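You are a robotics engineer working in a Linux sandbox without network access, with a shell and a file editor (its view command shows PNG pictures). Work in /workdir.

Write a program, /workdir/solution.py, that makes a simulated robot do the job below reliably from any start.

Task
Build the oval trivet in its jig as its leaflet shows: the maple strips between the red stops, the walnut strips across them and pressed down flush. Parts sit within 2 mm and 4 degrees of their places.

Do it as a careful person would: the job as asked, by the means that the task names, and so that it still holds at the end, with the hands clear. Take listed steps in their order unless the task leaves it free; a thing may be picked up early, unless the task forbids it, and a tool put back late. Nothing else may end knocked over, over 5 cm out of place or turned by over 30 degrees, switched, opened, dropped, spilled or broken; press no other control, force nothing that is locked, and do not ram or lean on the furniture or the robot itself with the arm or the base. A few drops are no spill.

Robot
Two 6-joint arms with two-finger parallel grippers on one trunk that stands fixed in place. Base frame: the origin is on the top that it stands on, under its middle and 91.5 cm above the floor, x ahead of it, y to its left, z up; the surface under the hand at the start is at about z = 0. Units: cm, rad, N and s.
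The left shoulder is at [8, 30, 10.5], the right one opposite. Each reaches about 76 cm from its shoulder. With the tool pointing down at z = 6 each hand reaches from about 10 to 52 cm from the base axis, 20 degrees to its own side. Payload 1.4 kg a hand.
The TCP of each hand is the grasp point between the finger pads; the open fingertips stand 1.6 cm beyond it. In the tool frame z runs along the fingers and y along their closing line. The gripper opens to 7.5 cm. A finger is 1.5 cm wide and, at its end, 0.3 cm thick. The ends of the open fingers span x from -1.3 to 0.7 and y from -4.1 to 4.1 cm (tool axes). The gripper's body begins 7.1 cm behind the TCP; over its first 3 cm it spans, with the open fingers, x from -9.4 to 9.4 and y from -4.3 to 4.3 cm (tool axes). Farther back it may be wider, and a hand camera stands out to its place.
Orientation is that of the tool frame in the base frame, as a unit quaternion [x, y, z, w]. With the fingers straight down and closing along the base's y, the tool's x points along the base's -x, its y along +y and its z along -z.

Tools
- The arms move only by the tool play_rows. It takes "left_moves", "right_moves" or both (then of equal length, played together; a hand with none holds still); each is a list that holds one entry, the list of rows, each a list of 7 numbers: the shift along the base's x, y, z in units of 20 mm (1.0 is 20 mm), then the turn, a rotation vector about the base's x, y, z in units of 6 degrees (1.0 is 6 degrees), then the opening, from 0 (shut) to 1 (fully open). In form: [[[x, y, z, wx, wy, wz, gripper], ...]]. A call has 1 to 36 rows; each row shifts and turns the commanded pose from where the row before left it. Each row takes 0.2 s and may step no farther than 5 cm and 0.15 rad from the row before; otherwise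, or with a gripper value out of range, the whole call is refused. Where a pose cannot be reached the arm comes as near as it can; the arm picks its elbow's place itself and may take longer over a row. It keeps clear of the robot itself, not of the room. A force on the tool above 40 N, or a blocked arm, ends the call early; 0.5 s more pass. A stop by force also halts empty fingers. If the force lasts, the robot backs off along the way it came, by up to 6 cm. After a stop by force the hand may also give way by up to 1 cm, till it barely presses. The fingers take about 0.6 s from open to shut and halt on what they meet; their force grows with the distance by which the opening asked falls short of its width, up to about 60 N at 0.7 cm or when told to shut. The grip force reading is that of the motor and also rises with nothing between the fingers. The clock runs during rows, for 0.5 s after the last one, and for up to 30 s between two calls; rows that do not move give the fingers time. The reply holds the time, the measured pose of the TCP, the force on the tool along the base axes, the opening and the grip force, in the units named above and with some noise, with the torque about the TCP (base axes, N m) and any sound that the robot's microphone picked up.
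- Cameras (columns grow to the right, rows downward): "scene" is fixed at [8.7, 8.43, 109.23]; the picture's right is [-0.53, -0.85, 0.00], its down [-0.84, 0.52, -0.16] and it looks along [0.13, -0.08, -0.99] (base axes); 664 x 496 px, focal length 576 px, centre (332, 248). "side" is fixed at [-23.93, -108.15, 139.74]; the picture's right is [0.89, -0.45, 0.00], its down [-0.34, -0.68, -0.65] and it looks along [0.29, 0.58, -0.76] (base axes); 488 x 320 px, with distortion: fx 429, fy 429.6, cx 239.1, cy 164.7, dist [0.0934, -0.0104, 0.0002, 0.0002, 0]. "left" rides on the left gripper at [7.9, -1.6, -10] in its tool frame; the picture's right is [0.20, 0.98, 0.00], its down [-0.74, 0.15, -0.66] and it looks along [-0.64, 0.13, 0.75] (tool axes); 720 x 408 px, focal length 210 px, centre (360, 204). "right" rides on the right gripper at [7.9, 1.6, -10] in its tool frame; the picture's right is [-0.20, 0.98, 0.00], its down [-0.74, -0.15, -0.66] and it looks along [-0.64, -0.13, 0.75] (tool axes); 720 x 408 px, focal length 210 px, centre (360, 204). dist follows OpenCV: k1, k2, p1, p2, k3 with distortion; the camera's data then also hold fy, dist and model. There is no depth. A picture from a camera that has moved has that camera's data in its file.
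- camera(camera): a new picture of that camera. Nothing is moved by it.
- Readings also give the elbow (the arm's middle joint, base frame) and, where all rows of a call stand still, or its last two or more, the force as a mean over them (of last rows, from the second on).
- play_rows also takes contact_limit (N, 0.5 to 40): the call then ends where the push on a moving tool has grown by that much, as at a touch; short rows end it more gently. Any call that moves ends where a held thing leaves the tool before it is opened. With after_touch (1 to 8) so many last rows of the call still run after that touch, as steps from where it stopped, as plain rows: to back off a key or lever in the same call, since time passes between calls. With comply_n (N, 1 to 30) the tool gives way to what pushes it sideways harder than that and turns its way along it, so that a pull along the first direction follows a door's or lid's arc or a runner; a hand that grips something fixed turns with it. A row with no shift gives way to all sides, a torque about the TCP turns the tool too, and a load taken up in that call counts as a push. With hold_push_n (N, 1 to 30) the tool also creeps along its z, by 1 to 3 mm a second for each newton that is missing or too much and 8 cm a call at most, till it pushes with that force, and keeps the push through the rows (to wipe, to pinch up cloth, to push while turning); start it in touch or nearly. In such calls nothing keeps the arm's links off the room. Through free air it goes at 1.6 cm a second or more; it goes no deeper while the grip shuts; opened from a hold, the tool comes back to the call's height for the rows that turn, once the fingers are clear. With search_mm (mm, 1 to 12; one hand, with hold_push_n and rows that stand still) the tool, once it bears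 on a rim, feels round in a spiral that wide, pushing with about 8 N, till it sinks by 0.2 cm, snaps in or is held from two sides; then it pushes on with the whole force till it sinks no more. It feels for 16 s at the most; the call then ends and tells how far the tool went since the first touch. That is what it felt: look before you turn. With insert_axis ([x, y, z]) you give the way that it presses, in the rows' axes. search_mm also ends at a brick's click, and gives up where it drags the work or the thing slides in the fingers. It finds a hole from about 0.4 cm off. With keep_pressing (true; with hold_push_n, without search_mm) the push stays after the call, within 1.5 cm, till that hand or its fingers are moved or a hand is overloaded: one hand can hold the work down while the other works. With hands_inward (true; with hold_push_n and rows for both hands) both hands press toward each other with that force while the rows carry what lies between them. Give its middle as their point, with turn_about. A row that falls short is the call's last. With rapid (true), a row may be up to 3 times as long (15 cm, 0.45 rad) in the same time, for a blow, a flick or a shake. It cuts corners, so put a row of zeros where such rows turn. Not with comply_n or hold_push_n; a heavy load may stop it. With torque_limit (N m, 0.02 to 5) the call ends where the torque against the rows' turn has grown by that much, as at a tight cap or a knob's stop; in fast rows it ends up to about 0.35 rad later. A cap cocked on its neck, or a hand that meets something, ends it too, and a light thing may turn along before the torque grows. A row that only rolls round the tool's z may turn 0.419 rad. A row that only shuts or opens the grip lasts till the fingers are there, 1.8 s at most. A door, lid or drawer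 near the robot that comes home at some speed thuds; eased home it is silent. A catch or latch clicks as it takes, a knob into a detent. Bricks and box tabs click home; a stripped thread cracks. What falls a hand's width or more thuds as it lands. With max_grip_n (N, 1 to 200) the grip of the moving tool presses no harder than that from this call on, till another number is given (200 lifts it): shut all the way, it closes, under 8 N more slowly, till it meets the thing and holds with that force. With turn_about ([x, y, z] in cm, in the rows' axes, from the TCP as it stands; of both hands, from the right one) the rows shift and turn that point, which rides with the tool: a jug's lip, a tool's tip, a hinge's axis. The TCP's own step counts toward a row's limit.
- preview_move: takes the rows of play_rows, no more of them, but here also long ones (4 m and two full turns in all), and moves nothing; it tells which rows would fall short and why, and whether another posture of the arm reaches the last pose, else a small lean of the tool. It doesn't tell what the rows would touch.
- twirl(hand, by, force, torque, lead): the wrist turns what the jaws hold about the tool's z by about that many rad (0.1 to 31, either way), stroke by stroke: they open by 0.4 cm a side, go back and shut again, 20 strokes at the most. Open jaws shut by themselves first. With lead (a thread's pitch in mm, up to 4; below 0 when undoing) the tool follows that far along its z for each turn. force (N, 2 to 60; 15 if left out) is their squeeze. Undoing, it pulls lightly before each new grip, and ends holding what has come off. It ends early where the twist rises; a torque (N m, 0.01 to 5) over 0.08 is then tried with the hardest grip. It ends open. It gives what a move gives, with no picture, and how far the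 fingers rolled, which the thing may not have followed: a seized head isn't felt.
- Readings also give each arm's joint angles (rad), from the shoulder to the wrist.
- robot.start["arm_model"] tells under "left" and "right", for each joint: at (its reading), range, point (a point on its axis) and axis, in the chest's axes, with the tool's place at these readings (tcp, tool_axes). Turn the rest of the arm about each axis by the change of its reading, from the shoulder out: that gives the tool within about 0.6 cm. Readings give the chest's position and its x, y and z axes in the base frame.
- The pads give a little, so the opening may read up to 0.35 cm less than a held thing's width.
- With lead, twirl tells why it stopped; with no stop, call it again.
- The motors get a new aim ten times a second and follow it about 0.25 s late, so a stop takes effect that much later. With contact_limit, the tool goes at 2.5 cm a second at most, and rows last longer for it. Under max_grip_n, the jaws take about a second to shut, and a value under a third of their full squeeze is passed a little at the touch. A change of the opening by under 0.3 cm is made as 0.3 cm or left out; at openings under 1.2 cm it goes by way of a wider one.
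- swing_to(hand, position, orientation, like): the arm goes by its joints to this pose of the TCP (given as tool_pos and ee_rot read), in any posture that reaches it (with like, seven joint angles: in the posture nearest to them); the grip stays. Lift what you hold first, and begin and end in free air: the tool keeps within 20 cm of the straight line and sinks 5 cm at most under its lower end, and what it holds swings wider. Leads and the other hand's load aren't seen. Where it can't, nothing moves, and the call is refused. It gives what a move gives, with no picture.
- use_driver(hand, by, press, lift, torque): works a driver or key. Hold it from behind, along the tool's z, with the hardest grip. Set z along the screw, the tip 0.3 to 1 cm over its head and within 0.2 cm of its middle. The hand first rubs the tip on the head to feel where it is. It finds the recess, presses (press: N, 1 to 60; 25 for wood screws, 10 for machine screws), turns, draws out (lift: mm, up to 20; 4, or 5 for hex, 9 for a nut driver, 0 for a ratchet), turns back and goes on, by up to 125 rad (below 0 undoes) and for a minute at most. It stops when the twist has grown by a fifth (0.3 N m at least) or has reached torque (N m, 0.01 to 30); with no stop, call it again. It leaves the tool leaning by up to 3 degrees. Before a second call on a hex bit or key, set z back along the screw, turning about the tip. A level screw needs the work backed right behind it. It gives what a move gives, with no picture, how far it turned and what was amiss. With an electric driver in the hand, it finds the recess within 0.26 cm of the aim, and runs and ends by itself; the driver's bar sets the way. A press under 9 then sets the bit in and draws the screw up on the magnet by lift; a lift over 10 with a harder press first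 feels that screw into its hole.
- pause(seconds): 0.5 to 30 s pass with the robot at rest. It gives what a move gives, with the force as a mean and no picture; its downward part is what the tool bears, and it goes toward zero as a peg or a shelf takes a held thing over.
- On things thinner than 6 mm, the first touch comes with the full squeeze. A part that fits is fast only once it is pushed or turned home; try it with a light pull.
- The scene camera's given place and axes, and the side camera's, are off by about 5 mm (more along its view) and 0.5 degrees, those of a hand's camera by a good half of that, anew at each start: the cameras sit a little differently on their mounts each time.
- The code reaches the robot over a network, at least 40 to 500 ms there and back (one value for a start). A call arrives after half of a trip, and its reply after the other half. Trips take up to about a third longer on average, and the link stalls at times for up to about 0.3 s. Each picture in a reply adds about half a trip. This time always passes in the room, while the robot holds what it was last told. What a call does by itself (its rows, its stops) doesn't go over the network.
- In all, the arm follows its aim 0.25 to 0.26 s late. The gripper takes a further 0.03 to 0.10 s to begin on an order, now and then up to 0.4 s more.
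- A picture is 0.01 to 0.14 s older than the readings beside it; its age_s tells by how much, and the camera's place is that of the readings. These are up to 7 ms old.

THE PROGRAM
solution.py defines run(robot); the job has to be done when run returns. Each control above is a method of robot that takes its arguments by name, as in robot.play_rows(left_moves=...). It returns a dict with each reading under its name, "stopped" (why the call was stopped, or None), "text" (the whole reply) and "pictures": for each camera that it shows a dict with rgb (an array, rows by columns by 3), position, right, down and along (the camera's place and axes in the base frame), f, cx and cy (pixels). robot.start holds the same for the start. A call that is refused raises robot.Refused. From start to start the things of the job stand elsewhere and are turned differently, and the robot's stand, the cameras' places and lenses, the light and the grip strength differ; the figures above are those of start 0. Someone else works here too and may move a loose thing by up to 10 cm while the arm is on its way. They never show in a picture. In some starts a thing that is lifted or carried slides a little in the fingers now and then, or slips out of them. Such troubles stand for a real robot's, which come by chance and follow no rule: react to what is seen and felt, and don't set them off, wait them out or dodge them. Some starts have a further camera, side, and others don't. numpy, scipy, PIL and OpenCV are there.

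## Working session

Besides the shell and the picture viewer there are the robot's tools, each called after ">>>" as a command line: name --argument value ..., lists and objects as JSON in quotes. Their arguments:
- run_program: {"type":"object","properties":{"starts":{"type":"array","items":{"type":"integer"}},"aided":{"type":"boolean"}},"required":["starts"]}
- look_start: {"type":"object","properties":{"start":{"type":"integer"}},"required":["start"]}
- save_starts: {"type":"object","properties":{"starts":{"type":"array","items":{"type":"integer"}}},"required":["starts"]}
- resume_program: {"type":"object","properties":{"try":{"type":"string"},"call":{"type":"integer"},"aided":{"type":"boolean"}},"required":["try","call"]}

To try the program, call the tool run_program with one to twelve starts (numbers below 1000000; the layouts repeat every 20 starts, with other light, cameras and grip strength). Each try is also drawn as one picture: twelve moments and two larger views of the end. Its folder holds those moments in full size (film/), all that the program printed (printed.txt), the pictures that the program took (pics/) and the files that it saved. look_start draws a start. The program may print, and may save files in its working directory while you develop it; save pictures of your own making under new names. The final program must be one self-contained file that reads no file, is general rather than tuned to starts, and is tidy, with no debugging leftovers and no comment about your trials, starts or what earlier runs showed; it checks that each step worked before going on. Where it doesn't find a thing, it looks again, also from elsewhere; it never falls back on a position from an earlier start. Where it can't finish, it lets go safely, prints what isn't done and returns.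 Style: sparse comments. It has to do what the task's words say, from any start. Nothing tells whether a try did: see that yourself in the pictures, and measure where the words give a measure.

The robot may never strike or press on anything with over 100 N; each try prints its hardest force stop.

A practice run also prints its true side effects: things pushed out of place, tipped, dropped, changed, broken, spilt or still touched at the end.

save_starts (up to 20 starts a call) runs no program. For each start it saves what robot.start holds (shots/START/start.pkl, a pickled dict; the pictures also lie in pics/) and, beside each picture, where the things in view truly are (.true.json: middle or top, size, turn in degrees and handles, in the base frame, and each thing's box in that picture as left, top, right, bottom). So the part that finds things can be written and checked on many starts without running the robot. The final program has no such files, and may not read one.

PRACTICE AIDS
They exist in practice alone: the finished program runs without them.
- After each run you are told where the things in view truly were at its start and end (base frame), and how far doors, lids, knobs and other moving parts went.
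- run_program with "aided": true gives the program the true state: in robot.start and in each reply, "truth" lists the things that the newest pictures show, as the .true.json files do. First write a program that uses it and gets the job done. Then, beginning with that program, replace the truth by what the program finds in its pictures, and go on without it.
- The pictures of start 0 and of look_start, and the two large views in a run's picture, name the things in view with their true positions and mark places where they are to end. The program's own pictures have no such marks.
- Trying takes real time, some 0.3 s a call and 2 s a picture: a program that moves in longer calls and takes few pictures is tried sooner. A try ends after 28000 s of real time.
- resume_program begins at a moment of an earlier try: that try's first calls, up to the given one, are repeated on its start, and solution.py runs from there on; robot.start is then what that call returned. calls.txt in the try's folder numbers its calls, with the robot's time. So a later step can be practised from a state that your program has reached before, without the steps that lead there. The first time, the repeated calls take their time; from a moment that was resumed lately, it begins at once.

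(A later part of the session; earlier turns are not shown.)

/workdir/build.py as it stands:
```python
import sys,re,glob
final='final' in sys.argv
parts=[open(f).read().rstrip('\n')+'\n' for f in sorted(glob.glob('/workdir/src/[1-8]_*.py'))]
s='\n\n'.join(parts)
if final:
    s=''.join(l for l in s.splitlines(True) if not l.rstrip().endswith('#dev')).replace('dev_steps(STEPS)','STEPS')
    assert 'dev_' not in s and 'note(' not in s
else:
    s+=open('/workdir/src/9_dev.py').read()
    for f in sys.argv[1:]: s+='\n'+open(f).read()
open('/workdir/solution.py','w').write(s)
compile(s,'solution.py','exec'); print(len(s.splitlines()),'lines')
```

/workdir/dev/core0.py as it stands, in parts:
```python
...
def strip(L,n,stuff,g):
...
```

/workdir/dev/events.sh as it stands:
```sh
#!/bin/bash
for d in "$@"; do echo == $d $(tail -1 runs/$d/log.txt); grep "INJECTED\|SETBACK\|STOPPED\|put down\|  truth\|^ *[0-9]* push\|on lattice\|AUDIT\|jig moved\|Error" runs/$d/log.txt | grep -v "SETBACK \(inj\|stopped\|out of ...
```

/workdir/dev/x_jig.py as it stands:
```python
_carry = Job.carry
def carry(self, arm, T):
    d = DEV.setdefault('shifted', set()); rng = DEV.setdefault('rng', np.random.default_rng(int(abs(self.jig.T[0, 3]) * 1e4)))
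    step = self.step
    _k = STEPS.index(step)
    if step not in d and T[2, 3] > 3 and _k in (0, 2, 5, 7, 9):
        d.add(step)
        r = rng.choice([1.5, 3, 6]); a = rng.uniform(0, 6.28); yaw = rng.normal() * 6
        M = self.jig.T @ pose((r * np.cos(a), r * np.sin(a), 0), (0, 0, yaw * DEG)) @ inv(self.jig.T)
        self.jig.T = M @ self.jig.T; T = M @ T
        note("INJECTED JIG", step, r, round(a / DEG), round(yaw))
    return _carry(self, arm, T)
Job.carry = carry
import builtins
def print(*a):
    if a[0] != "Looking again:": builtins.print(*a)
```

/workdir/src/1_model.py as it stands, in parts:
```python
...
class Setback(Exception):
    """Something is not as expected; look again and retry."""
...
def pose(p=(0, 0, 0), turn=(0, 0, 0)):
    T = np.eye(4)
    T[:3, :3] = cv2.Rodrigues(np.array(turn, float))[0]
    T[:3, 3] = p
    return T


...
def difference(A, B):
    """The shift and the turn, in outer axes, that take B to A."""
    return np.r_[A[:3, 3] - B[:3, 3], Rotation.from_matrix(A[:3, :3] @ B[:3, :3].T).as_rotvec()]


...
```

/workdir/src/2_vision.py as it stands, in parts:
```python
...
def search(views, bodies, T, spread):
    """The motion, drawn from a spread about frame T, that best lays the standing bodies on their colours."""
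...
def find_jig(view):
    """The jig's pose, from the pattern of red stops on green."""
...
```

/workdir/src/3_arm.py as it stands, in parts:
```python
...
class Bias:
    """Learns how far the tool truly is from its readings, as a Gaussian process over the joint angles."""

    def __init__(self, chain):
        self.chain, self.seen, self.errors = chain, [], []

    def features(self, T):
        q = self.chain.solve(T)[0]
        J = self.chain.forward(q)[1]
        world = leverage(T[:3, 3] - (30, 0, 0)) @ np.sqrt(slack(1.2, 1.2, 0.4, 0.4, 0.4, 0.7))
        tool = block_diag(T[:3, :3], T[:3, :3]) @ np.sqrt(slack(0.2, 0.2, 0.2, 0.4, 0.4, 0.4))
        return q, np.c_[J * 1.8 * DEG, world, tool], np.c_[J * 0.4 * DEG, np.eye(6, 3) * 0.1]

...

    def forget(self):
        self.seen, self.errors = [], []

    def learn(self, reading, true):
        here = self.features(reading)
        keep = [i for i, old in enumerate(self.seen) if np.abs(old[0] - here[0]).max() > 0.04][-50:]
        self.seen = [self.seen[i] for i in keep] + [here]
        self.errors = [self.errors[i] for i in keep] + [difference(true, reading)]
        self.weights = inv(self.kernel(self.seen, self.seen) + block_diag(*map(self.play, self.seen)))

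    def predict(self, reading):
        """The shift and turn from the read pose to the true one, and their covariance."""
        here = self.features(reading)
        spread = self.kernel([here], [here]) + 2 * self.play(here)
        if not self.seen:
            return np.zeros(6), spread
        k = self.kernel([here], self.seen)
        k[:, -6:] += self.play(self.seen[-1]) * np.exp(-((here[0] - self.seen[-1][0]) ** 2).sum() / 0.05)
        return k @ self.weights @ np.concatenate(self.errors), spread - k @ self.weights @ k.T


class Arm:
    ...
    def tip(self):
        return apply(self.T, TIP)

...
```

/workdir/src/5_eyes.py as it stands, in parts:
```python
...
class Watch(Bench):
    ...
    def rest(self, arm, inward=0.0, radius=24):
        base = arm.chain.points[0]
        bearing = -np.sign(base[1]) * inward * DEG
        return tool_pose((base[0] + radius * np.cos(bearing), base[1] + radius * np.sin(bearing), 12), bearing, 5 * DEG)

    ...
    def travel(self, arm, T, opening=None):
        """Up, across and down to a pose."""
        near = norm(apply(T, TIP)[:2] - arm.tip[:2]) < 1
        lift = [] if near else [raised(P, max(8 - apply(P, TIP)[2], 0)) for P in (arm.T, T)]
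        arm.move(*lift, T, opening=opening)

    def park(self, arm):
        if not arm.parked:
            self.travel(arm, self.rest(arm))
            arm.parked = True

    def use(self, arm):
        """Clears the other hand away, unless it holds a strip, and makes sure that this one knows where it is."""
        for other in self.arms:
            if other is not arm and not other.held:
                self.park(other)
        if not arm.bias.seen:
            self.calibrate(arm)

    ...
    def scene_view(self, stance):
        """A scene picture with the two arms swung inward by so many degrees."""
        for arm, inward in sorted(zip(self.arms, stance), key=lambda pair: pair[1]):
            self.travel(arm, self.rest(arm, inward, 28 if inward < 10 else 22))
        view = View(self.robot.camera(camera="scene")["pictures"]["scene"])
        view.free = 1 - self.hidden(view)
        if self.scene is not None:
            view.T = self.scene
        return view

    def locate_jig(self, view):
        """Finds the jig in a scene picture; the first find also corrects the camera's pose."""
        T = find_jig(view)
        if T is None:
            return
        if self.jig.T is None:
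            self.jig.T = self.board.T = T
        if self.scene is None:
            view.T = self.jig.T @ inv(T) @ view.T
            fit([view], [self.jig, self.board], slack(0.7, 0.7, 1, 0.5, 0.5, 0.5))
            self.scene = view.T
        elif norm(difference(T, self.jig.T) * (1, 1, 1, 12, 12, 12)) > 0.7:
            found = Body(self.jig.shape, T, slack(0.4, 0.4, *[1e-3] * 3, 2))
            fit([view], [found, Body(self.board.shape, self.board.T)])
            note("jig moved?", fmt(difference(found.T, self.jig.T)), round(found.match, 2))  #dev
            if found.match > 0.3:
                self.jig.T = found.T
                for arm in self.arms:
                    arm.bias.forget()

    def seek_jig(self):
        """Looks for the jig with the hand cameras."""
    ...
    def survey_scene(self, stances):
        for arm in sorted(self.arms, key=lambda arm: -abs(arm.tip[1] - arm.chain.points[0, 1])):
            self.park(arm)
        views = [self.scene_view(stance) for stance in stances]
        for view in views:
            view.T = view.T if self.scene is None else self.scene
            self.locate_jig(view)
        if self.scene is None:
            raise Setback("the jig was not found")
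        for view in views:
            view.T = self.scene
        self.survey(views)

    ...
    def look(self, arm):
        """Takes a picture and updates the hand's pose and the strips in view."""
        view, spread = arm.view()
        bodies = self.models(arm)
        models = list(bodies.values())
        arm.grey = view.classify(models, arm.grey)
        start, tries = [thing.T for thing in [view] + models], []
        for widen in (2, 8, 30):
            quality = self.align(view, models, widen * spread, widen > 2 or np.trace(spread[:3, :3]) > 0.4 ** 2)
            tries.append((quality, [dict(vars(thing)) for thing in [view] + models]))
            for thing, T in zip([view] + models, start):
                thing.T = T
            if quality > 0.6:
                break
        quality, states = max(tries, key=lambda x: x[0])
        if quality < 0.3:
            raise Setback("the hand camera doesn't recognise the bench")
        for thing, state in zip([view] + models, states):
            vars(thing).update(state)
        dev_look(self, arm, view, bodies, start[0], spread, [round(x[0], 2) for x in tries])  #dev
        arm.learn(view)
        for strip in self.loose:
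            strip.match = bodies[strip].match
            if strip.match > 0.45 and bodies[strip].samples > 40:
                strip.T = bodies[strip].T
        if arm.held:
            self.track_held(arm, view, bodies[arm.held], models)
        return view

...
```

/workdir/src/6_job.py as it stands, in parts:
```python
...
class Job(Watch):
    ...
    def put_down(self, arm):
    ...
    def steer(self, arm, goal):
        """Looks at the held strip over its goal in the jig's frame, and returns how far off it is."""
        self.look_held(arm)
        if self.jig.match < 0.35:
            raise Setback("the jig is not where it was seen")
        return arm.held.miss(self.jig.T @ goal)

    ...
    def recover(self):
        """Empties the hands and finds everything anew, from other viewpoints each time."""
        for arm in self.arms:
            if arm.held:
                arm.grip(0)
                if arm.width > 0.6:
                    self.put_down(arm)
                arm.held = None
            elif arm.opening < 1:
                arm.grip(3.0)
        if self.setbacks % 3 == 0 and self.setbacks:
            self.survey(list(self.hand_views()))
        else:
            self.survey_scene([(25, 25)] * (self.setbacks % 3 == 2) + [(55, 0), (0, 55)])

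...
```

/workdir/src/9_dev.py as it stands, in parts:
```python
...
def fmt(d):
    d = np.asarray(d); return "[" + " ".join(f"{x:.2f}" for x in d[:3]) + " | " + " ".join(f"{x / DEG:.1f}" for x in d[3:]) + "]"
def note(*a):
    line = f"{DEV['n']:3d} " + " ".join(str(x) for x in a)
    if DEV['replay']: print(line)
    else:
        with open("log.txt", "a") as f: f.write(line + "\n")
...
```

```bash
cd /workdir && cat > dev/t_looks.py <<'EOF'
import glob,re,sys,numpy as np
rows=[]
for f in sorted(sum((glob.glob(f'runs/{p}*/log.txt') for p in sys.argv[1:]),[])):
    for l in open(f):
        m=re.search(r'(\d+) +look (.) \[(.*?)\|(.*?)\] sd ([\d.]+)((?: [\d.]+(?= ))*)',l)
        if m and m.group(6):
            d=np.array(m.group(3).split(),float); r=np.array(m.group(4).split(),float); q=np.array(m.group(6).split(),float)
            j=re.search(r'jig:([\d.]+)/(\d+)',l)
            rows.append((np.linalg.norm(d),np.linalg.norm(r),float(m.group(5)),q.max(),len(q),float(j.group(1)) if j else 1,int(j.group(2)) if j else 0,f.split('/')[1]+' '+l.strip()[:190]))
A=np.array([r[:7] for r in rows]); print(len(A))
P=[0,0.1,1,5,50,95,99,99.9,100]
for n,x in (('shift',A[:,0]),('turn',A[:,1]),('shift/sd',A[:,0]/A[:,2]),('quality',A[:,3]),('jig match (n>500)',A[A[:,6]>500,5])): print(n,np.percentile(x,P).round(2))
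print('tries',np.bincount(A[:,4].astype(int)))
for i in np.argsort(-A[:,0]/A[:,2])[:6]: print(rows[i][7])
print()
for i in np.argsort(A[:,3])[:6]: print(rows[i][7])
EOF
python3 dev/t_looks.py 018 021; for s in 122 124 137; do grep -A3 "INJECTED" runs/022_start$s/log.txt | grep "INJ\|look\|SETB" | sed -E 's/ H?[0-9]+:[0-9.]+\/[0-9]+//g; s/ fingers.*//' | cut -c1-150; done
```

```text
2264
shift [0.   0.   0.01 0.02 0.06 0.25 0.45 0.81 1.  ]
turn [0.   0.   0.   0.   0.14 0.45 0.7  1.35 1.84]
shift/sd [0.   0.   0.06 0.09 0.27 0.66 0.92 1.22 1.57]
quality [0.45 0.48 0.59 0.64 0.75 0.83 0.86 0.91 0.93]
jig match (n>500) [0.56 0.57 0.6  0.64 0.75 0.83 0.85 0.88 0.89]
tries [   0 2226    8   30]
021_start113 317     look r [0.04 -0.00 0.36 | 0.4 -0.2 -0.1] sd 0.23 0.62 10:0.24/115 board:0.50/137 jig:0.70/793 fingers:0.68/118
018_start19 131     look r [0.34 0.86 -0.10 | 0.2 0.6 0.1] sd 0.72 0.77 20:0.89/244 20:0.86/164 17:0.88/214 17:0.92/107 10:0.84/78 board:0.76/244 jig:0.63/696 fingers:0.89/99
018_start18 118     look r [-0.27 -0.96 -0.05 | 0.5 -1.3 0.3] sd 0.81 0.74 20:0.94/221 20:0.92/169 17:0.91/199 17:0.70/109 10:0.98/83 10:0.91/102 board:0.38/254 jig:0.66/588 fingers:0.83/118
021_start113 13     look l [0.35 -0.61 0.06 | 0.1 0.4 -0.3] sd 0.60 0.71 21:0.72/251 21:0.83/148 23:0.80/296 14:0.92/193 board:0.31/233 jig:0.69/391 fingers:0.86/109
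018_start4 9     look l [-0.64 -0.04 0.14 | -0.4 0.4 -0.3] sd 0.56 0.76 21:0.73/255 23:0.80/286 21:0.85/162 14:0.86/215 board:0.70/234 jig:0.65/363 fingers:0.87/111
021_start113 276     look r [0.07 -0.01 0.24 | 0.3 -0.1 -0.1] sd 0.23 0.64 10:0.47/109 board:0.43/117 jig:0.68/887 fingers:0.76/118

018_start19 95     look l [-0.25 0.11 -0.06 | -0.4 0.3 0.4] sd 0.26 0.39 0.42 0.45 14:0.03/185 board:0.66/162 jig:0.81/120 fingers:0.82/118
021_start101 95     look l [0.05 -0.07 0.02 | 0.0 -0.1 -0.2] sd 0.26 0.45 0.43 0.39 14:0.10/193 board:0.56/167 jig:0.86/126 fingers:0.83/107
021_start112 168     look r [-0.00 0.41 0.31 | -0.0 0.3 -0.4] sd 0.56 0.46 0.47 0.47 20:0.26/225 17:0.94/126 10:0.90/108 board:0.15/175 fingers:0.62/110
021_start100 22     look l [0.21 0.11 0.04 | 0.5 -0.3 0.2] sd 0.48 0.49 0.46 0.47 H23:0.72/212 board:0.25/245 jig:0.70/212 fingers:0.45/115 hold [-0.07 0.01 0.04 | 0.1 -0.0 0.0]
021_start100 24     look l [-0.02 -0.07 -0.03 | -0.2 -0.1 -0.2] sd 0.23 0.48 0.5 0.5 H23:0.76/212 board:0.10/258 jig:0.87/257 fingers:0.46/116 hold [0.00 -0.00 -0.01 | -0.0 0.0 -0.0]
018_start15 18     look l [0.37 0.13 -0.03 | 0.3 -0.2 0.2] sd 0.49 0.51 0.51 0.52 H23:0.68/224 board:0.35/258 jig:0.63/221 fingers:0.41/110 hold [-0.03 -0.01 -0.01 | 0.1 -0.2 0.1]
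 18 INJECTED JIG (4, 23.8, 0) 3.0 10 -4
 20     look l [0.31 0.57 0.13 | 0.2 -0.1 -0.2] sd 0.61 0.43 0.45 0.22 board:0.76/240 jig:0.02/246
 22     look l [0.09 0.09 -0.06 | -0.2 -0.1 -0.0] sd 0.23 0.32 0.39 0.41 board:0.73/248 jig:0.05/275
206 INJECTED JIG (4, 21.2, -1) 1.5 260 -2
208     look l [-0.28 -1.41 -0.05 | 0.1 0.0 -2.2] sd 0.29 0.3 0.3 0.46 board:0.12/228 jig:0.60/793
210     look l [-0.20 -0.22 -0.06 | -0.0 0.2 -0.7] sd 0.24 0.57 0.57 0.56 board:0.19/174 jig:0.66/945
281 INJECTED JIG (5, 20.0, 0.5) 6.0 118 2
283 SETBACK the hand camera doesn't recognise the bench
286     look r [0.59 1.59 0.25 | -1.4 -0.0 1.0] sd 0.33 0.35 0.54 0.54 board:0.34/93 jig:0.64/1400
437 INJECTED JIG (5, 17.2, 1.5) 3.0 292 -1
439     look r [1.20 -2.82 -0.01 | 0.1 0.0 -0.9] sd 0.26 0.29 0.51 0.59 board:0.04/146 jig:0.73/1718
441     look r [0.19 -0.43 -0.01 | -0.0 0.0 -0.3] sd 0.22 0.61 board:0.23/137 jig:0.71/1715
517 INJECTED JIG (5, 10.6, 2.5) 1.5 102 3
519     look r [-0.54 0.96 -0.20 | -0.9 0.3 2.8] sd 0.64 0.65 board:0.04/160 jig:0.74/1857
521     look r [-0.09 0.09 -0.03 | -0.1 -0.0 0.3] sd 0.21 0.65 board:0.10/221 jig:0.74/1845
 18 INJECTED JIG (4, 23.8, 0) 1.5 180 -3
 20     look l [-0.27 -0.55 -0.36 | -0.3 -0.2 1.1] sd 0.47 0.43 0.36 0.37 board:0.62/189 jig:0.21/232
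 22     look l [-0.10 -0.09 -0.01 | -0.0 -0.0 -0.1] sd 0.22 0.4 0.3 0.26 board:0.73/149 jig:0.20/276
 96 INJECTED JIG (4, 21.2, -1) 6.0 24 3
 98 SETBACK the hand camera doesn't recognise the bench
101 SETBACK the hand camera doesn't recognise the bench
 20 INJECTED JIG (4, 23.8, 0) 1.5 69 -9
 22     look l [0.17 0.46 -0.13 | -0.0 -0.4 0.6] sd 0.52 0.43 0.15 0.24 board:0.73/210 jig:0.11/235
 24     look l [0.01 -0.10 0.03 | -0.1 -0.1 -0.1] sd 0.20 0.32 0.24 0.23 board:0.61/188 jig:0.07/260
 96 INJECTED JIG (4, 21.2, -1) 3.0 332 -2
 98     look l [2.72 -1.32 -0.17 | -0.8 -0.6 -2.1] sd 0.25 0.25 0.18 0.31 board:0.02/296 jig:0.48/535
100     look l [0.84 -0.38 0.09 | 0.5 0.3 -0.5] sd 0.23 0.12 0.37 0.36 board:0.00/286 jig:0.53/719
191 INJECTED JIG (5, 20.0, 0.5) 1.5 234 -2
193     look r [-0.60 -0.92 -0.10 | 0.2 -0.1 -1.1] sd 0.61 0.62 board:0.13/315 jig:0.75/1596
195     look r [-0.00 0.01 -0.02 | -0.1 0.0 -0.0] sd 0.19 0.67 board:0.17/264 jig:0.79/1648
259 INJECTED JIG (5, 17.2, 1.5) 6.0 160 -5
261     look r [-4.11 3.07 -0.04 | -0.4 0.0 -3.9] sd 0.43 0.15 0.19 0.5 board:0.07/408 jig:0.67/1222
263     look r [-1.30 0.70 -0.09 | -0.2 -0.2 -0.6] sd 0.23 0.17 0.52 0.53 board:0.09/416 jig:0.69/1324
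362 INJECTED JIG (5, 10.6, 2.5) 3.0 38 -11
364     look r [1.21 1.12 -0.14 | -0.4 -0.3 -11.2] sd 0.68 0.1 0.51 0.51 board:0.02/79 jig:0.54/1803
366     look r [0.06 0.35 -0.09 | 0.0 -0.2 -1.7] sd 0.35 0.54 0.55 0.54 board:0.07/83 jig:0.57/1827
```

```bash
cd /workdir && cp -r src src_bak_022 && python3 - <<'EOF'
from dev.sub import sub
sub('src/3_arm.py', '''        self.chain, self.seen, self.errors = chain, [], []
''', '''        self.chain, self.seen, self.errors, self.stale = chain, [], [], True
''')
sub('src/3_arm.py', '''    def forget(self):
        self.seen, self.errors = [], []

''', '')
sub('src/3_arm.py', '''        keep = [i for i, old in enumerate(self.seen) if np.abs(old[0] - here[0]).max() > 0.04][-50:]
''', '''        keep = [i for i, old in enumerate(self.seen) if np.abs(old[0] - here[0]).max() > 0.04 and not self.stale][-50:]
        self.stale = False
''')
sub('src/3_arm.py', '''        return k @ self.weights @ np.concatenate(self.errors), spread - k @ self.weights @ k.T
''', '''        return k @ self.weights @ np.concatenate(self.errors), spread if self.stale else spread - k @ self.weights @ k.T
''')
sub('src/3_arm.py', '''    """Learns how far the tool truly is from its readings, as a Gaussian process over the joint angles."""
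''', '''    """Learns how far the tool truly is from its readings, as a Gaussian process over the joint angles.

    While it is stale, what was learnt serves only as a first guess."""
''')
sub('src/5_eyes.py', "        if not arm.bias.seen:\n", "        if arm.bias.stale:\n")
sub('src/5_eyes.py', '''            arm.bias.forget()
            self.use(arm)''', '''            arm.bias.stale = True
            self.use(arm)''')
sub('src/5_eyes.py', '''        for arm, inward in sorted(zip(self.arms, stance), key=lambda pair: pair[1]):
            self.travel(arm, self.rest(arm, inward, 28 if inward < 10 else 22))
''', '''        for arm, inward in sorted(zip(self.arms, stance), key=lambda pair: (pair[1], abs(pair[0].tip[1]))):
            self.travel(arm, self.rest(arm, inward, 28 if inward < 10 else 22))
''')
sub('src/5_eyes.py', '''        """Finds the jig in a scene picture; the first find also corrects the camera's pose."""
        T = find_jig(view)
        if T is None:
            return
''', '''        """Returns whether a scene picture shows the jig. The first find also corrects the camera's pose."""
        T = find_jig(view)
        if T is None:
            return False
''')
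sub('src/5_eyes.py', '''            if found.match > 0.3:
                self.jig.T = found.T
                for arm in self.arms:
                    arm.bias.forget()
''', '''            self.jig.T = found.T
            for arm in self.arms:
                arm.bias.stale = True
        return True
''')
sub('src/5_eyes.py', '''        for arm in sorted(self.arms, key=lambda arm: -abs(arm.tip[1] - arm.chain.points[0, 1])):
            self.park(arm)
        views = [self.scene_view(stance) for stance in stances]
        for view in views:
            view.T = view.T if self.scene is None else self.scene
            self.locate_jig(view)
        if self.scene is None:
''', '''        views = [self.scene_view(stance) for stance in [(0, 0), *stances]]
        if not any(map(self.locate_jig, views)) and self.scene is None:
''')
sub('src/5_eyes.py', '''        for widen in (2, 8, 30):
''', '''        for widen in (2, 8):
''')
sub('src/5_eyes.py', '''        if quality < 0.3:
            raise Setback("the hand camera doesn't recognise the bench")
''', '''        jump = difference(inv(start[0]) @ states[0]["T"], np.eye(4))
        if quality < 0.3 or jump @ inv(spread) @ jump > 100:
            note("    lost", fmt(jump), round(jump @ inv(spread) @ jump), [round(x[0], 2) for x in tries])  #dev
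            raise Setback("the bench is not as it was seen")
''')
sub('src/5_eyes.py', "[round(x[0], 2) for x in tries])  #dev\n        arm.learn", "[round(x[0], 2) for x in tries] + [f'chi{jump @ inv(spread) @ jump:.0f}'])  #dev\n        arm.learn")
sub('src/6_job.py', "if self.jig.match < 0.35:", "if self.jig.match < 0.42:")
sub('src/6_job.py', '''                if arm.width > 0.6:
                    self.put_down(arm)
''', '''                if arm.width > 0.6:
                    self.locate_jig(self.scene_view((0, 0)))
                    arm.bias.stale |= self.setbacks > 1
                    self.put_down(arm)
''')
EOF
grep -n "forget" src/*.py; cat runs/018_*/log.txt runs/021_*/log.txt | grep -B3 "hover miss\|  down" | grep -o "jig:[0-9.]*/[0-9]*" | sort | head -5; python3 build.py dev/x_jig.py
```

```text
jig:0.56/508
jig:0.58/465
jig:0.58/512
jig:0.59/484
jig:0.59/493
1650 lines
```

>>> run_program --starts '[122,124,137]' --aided true

```text
start 122: the program ran to its end; ended at 1166 s after 489 calls; force stops 0; side effects: none; picture: runs/023_start122/film.png
truly, at the start (base frame, cm): short notched maple strip middle [28.8, 16.0, 2.1], turned 0.0 degrees; medium notched maple strip middle [36.0, 24.8, 2.1], turned 0.0 degrees; long notched maple strip middle [36.0, 7.2, 2.1], turned 0.0 degrees; medium notched maple strip middle [37.0, 11.6, 2.1], turned 0.0 degrees; short notched maple strip middle [41.0, 20.4, 2.1], turned 0.0 degrees; short notched walnut strip middle [28.5, -36.0, 2.1], turned 0.0 degrees; medium notched walnut strip middle [34.0, -27.2, 2.1], turned 0.0 degrees; long notched walnut strip middle [36.0, -44.8, 2.1], turned 0.0 degrees; long notched walnut strip middle [37.5, -31.6, 2.1], turned 0.0 degrees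; medium notched walnut strip middle [39.0, -40.4, 2.1], turned 0.0 degrees; short notched walnut strip middle [43.0, -36.0, 2.1], turned 0.0 degrees; trivet leaflet middle [63.3, -30.9, 13.3], turned -92.0 degrees; grey kit board middle [36.0, -10.0, 0.6], turned -90.0 degrees; trivet jig middle [32.5, -10.0, 2.2], turned -90.0 degrees; featherboard leaflet middle [63.1, 14.0, 13.3], turned -90.0 degrees; ear defenders middle [58.0, -61.6, 4.1], turned -90.0 degrees
truly, at the end (base frame, cm): short notched maple strip middle [39.3, -10.0, 3.5], turned -90.0 degrees; medium notched maple strip middle [29.1, -10.0, 3.5], turned -90.0 degrees; long notched maple strip middle [32.5, -10.0, 3.5], turned -90.0 degrees; medium notched maple strip middle [35.9, -10.0, 3.5], turned -90.0 degrees; short notched maple strip middle [25.7, -10.0, 3.5], turned -90.0 degrees; short notched walnut strip middle [32.5, -1.5, 3.5], turned 0.0 degrees; medium notched walnut strip middle [32.5, -4.9, 3.5], turned 0.0 degrees; long notched walnut strip middle [32.5, -11.7, 3.5], turned 0.0 degrees; long notched walnut strip middle [32.5, -8.3, 3.5], turned 0.0 degrees; medium notched walnut strip middle [32.5, -15.1, 3.5], turned 0.0 degrees; short notched walnut strip middle [32.5, -18.5, 3.5], turned 0.0 degrees; trivet jig middle [32.5, -10.0, 2.2], turned -90.0 degrees; grey kit board middle [36.0, -10.0, 0.6], turned -90.0 degrees; trivet leaflet middle [63.3, -30.9, 13.3], turned -92.0 degrees; featherboard leaflet middle [63.1, 14.0, 13.3], turned -90.0 degrees; ear defenders middle [58.0, -61.6, 4.1], turned -90.0 degrees

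start 124: the program ran to its end; ended at 851 s after 413 calls; force stops 0; side effects: none; picture: runs/023_start124/film.png
truly, at the start (base frame, cm): short notched maple strip middle [23.8, 16.0, 2.1], turned 0.0 degrees; medium notched maple strip middle [31.0, 24.8, 2.1], turned 0.0 degrees; long notched maple strip middle [31.0, 7.2, 2.1], turned 0.0 degrees; medium notched maple strip middle [32.0, 11.6, 2.1], turned 0.0 degrees; short notched maple strip middle [36.0, 20.4, 2.1], turned 0.0 degrees; short notched walnut strip middle [23.5, -36.0, 2.1], turned 0.0 degrees; medium notched walnut strip middle [29.0, -27.2, 2.1], turned 0.0 degrees; long notched walnut strip middle [31.0, -44.8, 2.1], turned 0.0 degrees; long notched walnut strip middle [32.5, -31.6, 2.1], turned 0.0 degrees; medium notched walnut strip middle [34.0, -40.4, 2.1], turned 0.0 degrees; short notched walnut strip middle [38.0, -36.0, 2.1], turned 0.0 degrees; trivet leaflet middle [58.1, -30.0, 13.3], turned -90.0 degrees; featherboard leaflet middle [58.1, 14.0, 13.3], turned -90.0 degrees; grey kit board middle [31.0, -10.0, 0.6], turned -90.0 degrees; trivet jig middle [27.5, -10.0, 2.2], turned -90.0 degrees; ear defenders middle [53.0, -61.6, 4.1], turned -90.0 degrees
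truly, at the end (base frame, cm): short notched maple strip middle [34.3, -10.0, 3.5], turned -90.0 degrees; medium notched maple strip middle [24.1, -10.0, 3.5], turned -90.0 degrees; long notched maple strip middle [27.5, -10.0, 3.5], turned -90.0 degrees; medium notched maple strip middle [30.9, -10.0, 3.5], turned -90.0 degrees; short notched maple strip middle [20.7, -10.0, 3.5], turned -90.0 degrees; short notched walnut strip middle [27.5, -1.5, 3.5], turned 0.0 degrees; medium notched walnut strip middle [27.5, -4.9, 3.5], turned 0.0 degrees; long notched walnut strip middle [27.5, -11.7, 3.5], turned 0.0 degrees; long notched walnut strip middle [27.5, -8.3, 3.5], turned 0.0 degrees; medium notched walnut strip middle [27.5, -15.1, 3.5], turned 0.0 degrees; short notched walnut strip middle [27.6, -18.5, 3.5], turned 0.0 degrees; trivet jig middle [27.5, -10.0, 2.2], turned -90.0 degrees; grey kit board middle [31.0, -10.0, 0.6], turned -90.0 degrees; trivet leaflet middle [58.1, -30.0, 13.3], turned -90.0 degrees; featherboard leaflet middle [58.1, 14.0, 13.3], turned -90.0 degrees; ear defenders middle [53.0, -61.6, 4.1], turned -90.0 degrees

start 137: the program ran to its end; ended at 954 s after 427 calls; force stops 0; side effects: none; picture: runs/023_start137/film.png
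truly, at the start (base frame, cm): short notched maple strip middle [23.8, 21.0, 2.1], turned 0.0 degrees; medium notched maple strip middle [31.0, 29.8, 2.1], turned 0.0 degrees; long notched maple strip middle [31.0, 12.2, 2.1], turned 0.0 degrees; medium notched maple strip middle [32.0, 16.6, 2.1], turned 0.0 degrees; short notched maple strip middle [36.0, 25.4, 2.1], turned 0.0 degrees; short notched walnut strip middle [23.5, -31.0, 2.1], turned 0.0 degrees; medium notched walnut strip middle [29.0, -22.2, 2.1], turned 0.0 degrees; long notched walnut strip middle [31.0, -39.8, 2.1], turned 0.0 degrees; long notched walnut strip middle [32.5, -26.6, 2.1], turned 0.0 degrees; medium notched walnut strip middle [34.0, -35.4, 2.1], turned 0.0 degrees; short notched walnut strip middle [38.0, -31.0, 2.1], turned 0.0 degrees; trivet leaflet middle [58.1, -25.0, 13.3], turned -90.0 degrees; featherboard leaflet middle [58.1, 19.0, 13.3], turned -90.0 degrees; grey kit board middle [31.0, -5.0, 0.6], turned -90.0 degrees; trivet jig middle [27.5, -5.0, 2.2], turned -90.0 degrees; ear defenders middle [53.0, -56.6, 4.1], turned -90.0 degrees
truly, at the end (base frame, cm): short notched maple strip middle [34.3, -5.0, 3.5], turned -90.0 degrees; medium notched maple strip middle [24.1, -5.0, 3.5], turned -90.0 degrees; long notched maple strip middle [27.5, -5.0, 3.5], turned -90.0 degrees; medium notched maple strip middle [30.9, -5.0, 3.5], turned -90.0 degrees; short notched maple strip middle [20.7, -5.0, 3.5], turned -90.0 degrees; short notched walnut strip middle [27.5, 3.5, 3.5], turned 0.0 degrees; medium notched walnut strip middle [27.5, 0.1, 3.5], turned 0.0 degrees; long notched walnut strip middle [27.5, -6.7, 3.5], turned 0.0 degrees; long notched walnut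 strip middle [27.5, -3.3, 3.5], turned 0.0 degrees; medium notched walnut strip middle [27.5, -10.1, 3.5], turned 0.0 degrees; short notched walnut strip middle [27.5, -13.5, 3.5], turned 0.0 degrees; trivet jig middle [27.5, -5.0, 2.2], turned -90.0 degrees; grey kit board middle [31.0, -5.0, 0.6], turned -90.0 degrees; trivet leaflet middle [58.1, -25.0, 13.3], turned -90.0 degrees; featherboard leaflet middle [58.1, 19.0, 13.3], turned -90.0 degrees; ear defenders middle [53.0, -56.6, 4.1], turned -90.0 degrees
```

```bash
cd /workdir && for s in 122 124 137; do echo == $s; grep "INJECTED\|SETBACK\|STOPPED\|jig moved\|AUDIT\|Error\|  lost" runs/023_start$s/log.txt | sed -E 's/; the commanded.*//' | cut -c1-110; done; cat runs/023_*/log.txt | grep -o "chi[0-9]*" | cut -c4- | sort -n | awk '{a[NR]=$1} END{print a[int(NR*.5)],a[int(NR*.9)],a[int(NR*.99)]; for(i=NR-9;i<=NR;i++) printf a[i]" "; print ""}'; python3 dev/t_down.py 023
```

```text
== 122
 19 INJECTED JIG (4, 23.8, 0) 6.0 36 5
 23 SETBACK the jig is not where it was seen
 27 jig moved? [-4.81 -3.64 0.00 | 0.0 0.0 -4.7] 0.58
102 INJECTED JIG (4, 21.2, -1) 1.5 53 -7
104     lost [0.03 0.01 -0.09 | -0.0 0.0 -0.0] 0 [np.float64(0.29), np.float64(0.18)]
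104 SETBACK the bench is not as it was seen
108 jig moved? [-0.80 -1.17 -0.00 | 0.0 0.0 6.6] 0.62
210 INJECTED JIG (5, 20.0, 0.5) 3.0 12 5
231     lost [-0.89 -0.33 -0.97 | 0.2 2.7 -1.9] 291 [np.float64(0.2), np.float64(0.46)]
231 SETBACK the bench is not as it was seen
240 jig moved? [-2.46 -0.82 -0.00 | 0.0 -0.0 -3.6] 0.4
315 INJECTED JIG (5, 17.2, 1.5) 6.0 60 0
317     lost [1.70 -0.78 -0.20 | -0.7 -0.8 -0.5] 167 [np.float64(0.28), np.float64(0.34)]
317 SETBACK the bench is not as it was seen
321 jig moved? [-3.01 -5.33 -0.00 | 0.0 0.0 0.1] 0.54
404 INJECTED JIG (5, 10.6, 2.5) 6.0 171 -4
406     lost [1.14 -1.08 -1.74 | -0.3 -2.7 2.0] 446 [np.float64(0.11), np.float64(0.22)]
406 SETBACK the bench is not as it was seen
410 jig moved? [5.93 -1.05 -0.00 | 0.0 -0.0 4.5] 0.58
== 124
 19 INJECTED JIG (4, 23.8, 0) 1.5 240 -2
 25     lost [0.10 -0.15 -0.18 | -0.6 -1.0 0.7] 118 [np.float64(0.53), np.float64(0.54)]
 25 SETBACK the bench is not as it was seen
 29 jig moved? [0.65 1.12 0.00 | 0.0 0.0 1.6] 0.65
104 INJECTED JIG (4, 21.2, -1) 3.0 160 7
106     lost [0.08 0.05 -0.18 | 0.1 0.1 0.0] 2 [np.float64(0.19), np.float64(0.15)]
106 SETBACK the bench is not as it was seen
110 jig moved? [2.78 -1.11 -0.00 | 0.0 0.0 -7.5] 0.71
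204 INJECTED JIG (5, 20.0, 0.5) 1.5 10 -5
255     lost [0.84 0.02 0.37 | -0.7 -3.4 2.3] 143 [np.float64(0.44), np.float64(0.76)]
255 SETBACK the bench is not as it was seen
264 jig moved? [-1.42 -0.18 -0.00 | 0.0 -0.0 3.5] 0.74
276 INJECTED JIG (5, 17.2, 1.5) 3.0 67 16
278     lost [0.21 -0.10 -0.11 | 0.4 0.0 -1.0] 7 [np.float64(0.12), np.float64(0.14)]
278 SETBACK the bench is not as it was seen
282 jig moved? [-1.15 -2.83 -0.00 | 0.0 0.0 -16.6] 0.76
365 INJECTED JIG (5, 10.6, 2.5) 1.5 101 2
== 137
 19 INJECTED JIG (4, 23.8, 0) 6.0 322 10
 23 SETBACK the jig is not where it was seen
 27 jig moved? [-4.68 3.81 0.00 | 0.0 0.0 -9.4] 0.55
 92 INJECTED JIG (4, 21.2, -1) 1.5 203 -3
167 INJECTED JIG (5, 20.0, 0.5) 1.5 269 -14
169     lost [-0.95 -1.03 -1.47 | -0.8 2.2 -1.1] 42 [np.float64(0.18), np.float64(0.21)]
169 SETBACK the bench is not as it was seen
173 jig moved? [1.29 1.58 -0.00 | 0.0 -0.0 16.5] 0.67
259 INJECTED JIG (5, 17.2, 1.5) 1.5 224 2
261     lost [-1.73 -0.31 -0.91 | 0.3 2.1 -1.0] 318 [np.float64(0.24), np.float64(0.59)]
261 SETBACK the bench is not as it was seen
265 jig moved? [0.96 1.03 -0.00 | 0.0 0.0 -2.4] 0.7
342 INJECTED JIG (5, 10.6, 2.5) 1.5 264 8
344     lost [-2.71 -0.52 -0.67 | 0.3 5.6 -4.9] 600 [np.float64(0.17), np.float64(0.68)]
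344 SETBACK the bench is not as it was seen
348 jig moved? [0.06 1.46 -0.00 | 0.0 0.0 -8.0] 0.7
1 4 73
56 58 58 61 73 74 74 85 92 94 
(4, 14.2) 6 pushes [0 4 2] meas 0.23 true 0.25 err sd 0.04 true hist {0.0: 1, 0.2: 1, 0.3: 3, 0.4: 1}
(4, 21.2) 6 pushes [0 2 4] meas 0.13 true 0.1 err sd 0.02 true hist {0.0: 2, 0.1: 2, 0.2: 2}
(4, 23.8) 3 pushes [0 1 1 1] meas 0.09 true 0.1 err sd 0.02 true hist {-0.0: 1, 0.1: 1, 0.2: 1}
(5, 10.6) 6 pushes [0 2 3 1] meas 0.28 true 0.32 err sd 0.07 true hist {0.1: 2, 0.4: 3, 0.5: 1}
(5, 17.2) 6 pushes [0 2 4] meas 0.15 true 0.23 err sd 0.04 true hist {0.1: 3, 0.3: 1, 0.4: 2}
(5, 20.0) 7 pushes [0 1 5 1] meas 0.15 true 0.29 err sd 0.09 true hist {0.1: 2, 0.2: 1, 0.3: 2, 0.4: 1, 0.6: 1}
```

```bash
cd /workdir && python3 build.py dev/x_drop.py
```

```text
1667 lines
```

>>> run_program --starts '[25,26,127,130]' --aided true

```text
start 25: the program ran to its end; ended at 1097 s after 435 calls; force stops 0; side effects: none; picture: runs/024_start25/film.png
truly, at the start (base frame, cm): short notched maple strip middle [28.8, 31.0, 2.1], turned 0.0 degrees; medium notched maple strip middle [33.0, 41.2, 2.1], turned 7.0 degrees; long notched maple strip middle [36.0, 22.2, 2.1], turned 0.0 degrees; medium notched maple strip middle [37.0, 26.6, 2.1], turned 0.0 degrees; short notched maple strip middle [41.0, 35.4, 2.1], turned 0.0 degrees; short notched walnut strip middle [28.5, -21.0, 2.1], turned 0.0 degrees; medium notched walnut strip middle [34.0, -12.2, 2.1], turned 0.0 degrees; long notched walnut strip middle [36.0, -29.8, 2.1], turned 0.0 degrees; long notched walnut strip middle [35.7, -16.0, 2.1], turned 176.0 degrees; medium notched walnut strip middle [39.0, -25.4, 2.1], turned 0.0 degrees; short notched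 walnut strip middle [43.0, -21.0, 2.1], turned 0.0 degrees; featherboard leaflet middle [63.1, 29.0, 13.3], turned -90.0 degrees; ear defenders middle [58.0, -46.6, 4.1], turned -90.0 degrees; trivet leaflet middle [63.1, -15.0, 13.3], turned -90.0 degrees; grey kit board middle [36.0, 5.0, 0.6], turned -90.0 degrees; trivet jig middle [32.5, 5.0, 2.2], turned -90.0 degrees
truly, at the end (base frame, cm): short notched maple strip middle [39.3, 5.0, 3.5], turned -90.0 degrees; medium notched maple strip middle [29.1, 5.0, 3.5], turned -90.0 degrees; long notched maple strip middle [32.5, 5.0, 3.5], turned -90.0 degrees; medium notched maple strip middle [35.9, 5.0, 3.5], turned -90.0 degrees; short notched maple strip middle [27.4, 6.7, 3.5], turned -91.0 degrees; short notched walnut strip middle [28.5, -21.0, 2.1], turned 0.0 degrees; medium notched walnut strip middle [34.0, -12.2, 2.1], turned 0.0 degrees; long notched walnut strip middle [36.0, -29.8, 2.1], turned 0.0 degrees; long notched walnut strip middle [35.7, -16.0, 2.1], turned 176.0 degrees; medium notched walnut strip middle [39.0, -25.4, 2.1], turned 0.0 degrees; short notched walnut strip middle [43.0, -21.0, 2.1], turned 0.0 degrees; trivet jig middle [32.5, 5.0, 2.2], turned -90.0 degrees; grey kit board middle [36.0, 5.0, 0.6], turned -90.0 degrees; steel bench weight middle [32.0, -59.1, 10.1], turned -90.0 degrees; dowel box lid middle [32.0, -59.1, 6.8], turned -96.0 degrees; dowel box middle [32.0, -59.1, 3.0], turned -96.0 degrees
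Not done: 14.2 cm maple in row -2, 20.0 cm walnut in row +0.5, 20.0 cm walnut in row -0.5, 17.2 cm walnut in row +1.5, 17.2 cm walnut in row -1.5, 10.6 cm walnut in row +2.5, 10.6 cm walnut in row -2.5

start 26: the program ran to its end; ended at 1297 s after 588 calls; force stops 0; side effects: none; picture: runs/024_start26/film.png
truly, at the start (base frame, cm): short notched maple strip middle [28.8, 26.0, 2.1], turned 0.0 degrees; medium notched maple strip middle [36.0, 34.8, 2.1], turned 0.0 degrees; long notched maple strip middle [36.0, 17.2, 2.1], turned 0.0 degrees; medium notched maple strip middle [37.0, 21.6, 2.1], turned 0.0 degrees; short notched maple strip middle [41.0, 30.4, 2.1], turned 0.0 degrees; short notched walnut strip middle [28.5, -26.0, 2.1], turned 0.0 degrees; medium notched walnut strip middle [34.0, -17.2, 2.1], turned 0.0 degrees; long notched walnut strip middle [34.8, -37.2, 2.1], turned -171.0 degrees; long notched walnut strip middle [37.5, -21.6, 2.1], turned 0.0 degrees; medium notched walnut strip middle [39.0, -30.4, 2.1], turned 0.0 degrees; short notched walnut strip middle [43.0, -26.0, 2.1], turned 0.0 degrees; featherboard leaflet middle [63.1, 24.0, 13.3], turned -90.0 degrees; trivet leaflet middle [63.1, -20.0, 13.3], turned -90.0 degrees; ear defenders middle [58.0, -51.6, 4.1], turned -90.0 degrees; grey kit board middle [36.0, 0.0, 0.6], turned -90.0 degrees; trivet jig middle [32.5, 0.0, 2.2], turned -90.0 degrees
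truly, at the end (base frame, cm): short notched maple strip middle [39.3, 0.0, 3.5], turned -90.0 degrees; medium notched maple strip middle [29.1, 0.0, 3.5], turned -90.0 degrees; long notched maple strip middle [32.5, 0.0, 3.5], turned -90.0 degrees; medium notched maple strip middle [35.9, 0.0, 3.5], turned -90.0 degrees; short notched maple strip middle [25.7, 0.0, 3.5], turned -90.0 degrees; short notched walnut strip middle [32.5, 8.5, 3.5], turned 0.0 degrees; medium notched walnut strip middle [32.5, 5.1, 3.5], turned 0.0 degrees; long notched walnut strip middle [32.5, -1.7, 3.5], turned -180.0 degrees; long notched walnut strip middle [32.5, 1.7, 3.5], turned 0.0 degrees; medium notched walnut strip middle [32.5, -5.1, 3.5], turned 0.0 degrees; short notched walnut strip middle [32.5, -8.5, 3.5], turned 0.0 degrees; trivet jig middle [32.5, 0.0, 2.2], turned -90.0 degrees; grey kit board middle [36.0, 0.0, 0.6], turned -90.0 degrees; steel bench weight middle [32.0, -64.1, 10.1], turned -90.0 degrees; featherboard leaflet middle [63.1, 24.0, 13.3], turned -90.0 degrees; trivet leaflet middle [63.1, -20.0, 13.3], turned -90.0 degrees

start 127: the program ran to its end; ended at 3024 s after 1207 calls; force stops 0; side effects: none; picture: runs/024_start127/film.png
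truly, at the start (base frame, cm): short notched maple strip middle [23.8, 21.0, 2.1], turned 0.0 degrees; medium notched maple strip middle [32.3, 31.1, 2.1], turned 12.0 degrees; long notched maple strip middle [31.0, 12.2, 2.1], turned 0.0 degrees; medium notched maple strip middle [32.0, 16.6, 2.1], turned 0.0 degrees; short notched maple strip middle [36.0, 25.4, 2.1], turned 0.0 degrees; short notched walnut strip middle [23.5, -31.0, 2.1], turned 0.0 degrees; medium notched walnut strip middle [29.0, -22.2, 2.1], turned 0.0 degrees; long notched walnut strip middle [31.0, -39.8, 2.1], turned 0.0 degrees; long notched walnut strip middle [32.5, -26.6, 2.1], turned 0.0 degrees; medium notched walnut strip middle [34.0, -35.4, 2.1], turned 0.0 degrees; short notched walnut strip middle [38.0, -31.0, 2.1], turned 0.0 degrees; trivet leaflet middle [58.4, -25.4, 13.3], turned -90.0 degrees; featherboard leaflet middle [58.1, 19.0, 13.3], turned -90.0 degrees; grey kit board middle [31.0, -5.0, 0.6], turned -90.0 degrees; trivet jig middle [27.5, -5.0, 2.2], turned -90.0 degrees; ear defenders middle [53.0, -56.6, 4.1], turned -90.0 degrees
truly, at the end (base frame, cm): short notched maple strip middle [34.2, -3.5, 3.5], turned -90.0 degrees; medium notched maple strip middle [24.2, -4.9, 3.5], turned -90.0 degrees; long notched maple strip middle [27.6, -4.9, 3.5], turned -90.0 degrees; medium notched maple strip middle [31.0, -4.9, 3.5], turned -90.0 degrees; short notched maple strip middle [20.8, -4.9, 3.5], turned -90.0 degrees; short notched walnut strip middle [23.5, -31.0, 2.1], turned 0.0 degrees; medium notched walnut strip middle [29.0, -22.3, 2.1], turned 1.0 degrees; long notched walnut strip middle [31.0, -39.8, 2.1], turned 0.0 degrees; long notched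 walnut strip middle [27.5, -3.2, 4.5], turned -180.0 degrees; medium notched walnut strip middle [34.0, -35.4, 2.1], turned 0.0 degrees; short notched walnut strip middle [38.0, -31.0, 2.1], turned 0.0 degrees; trivet jig middle [27.6, -4.9, 2.2], turned -90.0 degrees; grey kit board middle [31.0, -5.0, 0.6], turned -90.0 degrees; trivet leaflet middle [58.4, -25.4, 13.3], turned -90.0 degrees; featherboard leaflet middle [58.1, 19.0, 13.3], turned -90.0 degrees; ear defenders middle [53.0, -56.6, 4.1], turned -90.0 degrees
Not done: 20.0 cm walnut in row +0.5, 20.0 cm walnut in row -0.5, 17.2 cm walnut in row +1.5, 17.2 cm walnut in row -1.5, 10.6 cm walnut in row +2.5, 10.6 cm walnut in row -2.5

start 130: the program ran to its end; ended at 1309 s after 568 calls; force stops 0; side effects: none; picture: runs/024_start130/film.png
truly, at the start (base frame, cm): short notched maple strip middle [23.8, 16.0, 2.1], turned 0.0 degrees; medium notched maple strip middle [31.0, 24.8, 2.1], turned 0.0 degrees; long notched maple strip middle [31.0, 7.2, 2.1], turned 0.0 degrees; medium notched maple strip middle [32.0, 11.6, 2.1], turned 0.0 degrees; short notched maple strip middle [36.0, 20.4, 2.1], turned 0.0 degrees; short notched walnut strip middle [23.5, -36.0, 2.1], turned 0.0 degrees; medium notched walnut strip middle [29.0, -27.2, 2.1], turned 0.0 degrees; long notched walnut strip middle [31.0, -44.8, 2.1], turned 0.0 degrees; long notched walnut strip middle [32.5, -31.6, 2.1], turned 0.0 degrees; medium notched walnut strip middle [34.0, -40.4, 2.1], turned 0.0 degrees; short notched walnut strip middle [38.0, -36.0, 2.1], turned 0.0 degrees; trivet leaflet middle [57.8, -31.7, 13.3], turned -90.0 degrees; featherboard leaflet middle [58.1, 14.0, 13.3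], turned -90.0 degrees; grey kit board middle [31.0, -10.0, 0.6], turned -90.0 degrees; trivet jig middle [27.5, -10.0, 2.2], turned -90.0 degrees; ear defenders middle [53.0, -61.6, 4.1], turned -90.0 degrees
truly, at the end (base frame, cm): short notched maple strip middle [34.3, -10.0, 3.5], turned -90.0 degrees; medium notched maple strip middle [24.1, -10.0, 3.5], turned -90.0 degrees; long notched maple strip middle [27.5, -10.0, 3.5], turned -90.0 degrees; medium notched maple strip middle [30.9, -10.0, 3.5], turned -90.0 degrees; short notched maple strip middle [20.7, -10.0, 3.5], turned -90.0 degrees; short notched walnut strip middle [27.5, -1.5, 3.5], turned 0.0 degrees; medium notched walnut strip middle [27.5, -4.9, 3.5], turned 0.0 degrees; long notched walnut strip middle [27.5, -11.7, 3.5], turned 0.0 degrees; long notched walnut strip middle [27.5, -8.3, 3.5], turned 0.0 degrees; medium notched walnut strip middle [27.5, -15.1, 3.5], turned 0.0 degrees; short notched walnut strip middle [27.5, -18.5, 3.5], turned 0.0 degrees; trivet jig middle [27.5, -10.0, 2.2], turned -90.0 degrees; grey kit board middle [31.0, -10.0, 0.6], turned -90.0 degrees; trivet leaflet middle [57.8, -31.7, 13.3], turned -90.0 degrees; featherboard leaflet middle [58.1, 14.0, 13.3], turned -90.0 degrees; ear defenders middle [53.0, -61.6, 4.1], turned -90.0 degrees
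```

```bash
cd /workdir && dev/events.sh 024_start25 024_start127 | awk '{k=$0; sub(/^ *[0-9]+ */,"",k); if(k==p){c++; next} if(c) print "      x" c; c=0; p=k; print}' | head -90
```

```text
== 024_start25 435 cpu 192
 16 SETBACK the strip has moved
124 DROP (4, 14.2, -2)
134    truth sm:[-5.1  1.7  3.5]@-91/66
141 SETBACK the strip is not where it was seen
166 SETBACK the strip has moved
199 SETBACK the strip is not where it was seen
      x3
293 SETBACK the fingers can't get down beside the strip
313 SETBACK the strip is not where it was seen
      x5
== 024_start127 1207 cpu 469
 24 DROP (4, 23.8, 0)
 34    truth lm:[1.3 3.7 3.9]@-73/2
115 DROP (4, 14.2, 2)
125    truth sm:[6.9 1.9 3.8]@-88/3
160 DROP (4, 14.2, -2)
208 DROP (5, 20.0, 0.5)
218    truth lw:[  3.9 -13.7   3. ]@12/112
233 SETBACK the strip has moved
245    truth lw:[  4.  -14.    2.1]@3/180
262 STOPPED right stopped in row 27 (right hand): the held thing left the tool
291    truth lw:[17.8  1.3  1.8]@76/90
319 put down at [41.3 -8.5  2.1] -90
```

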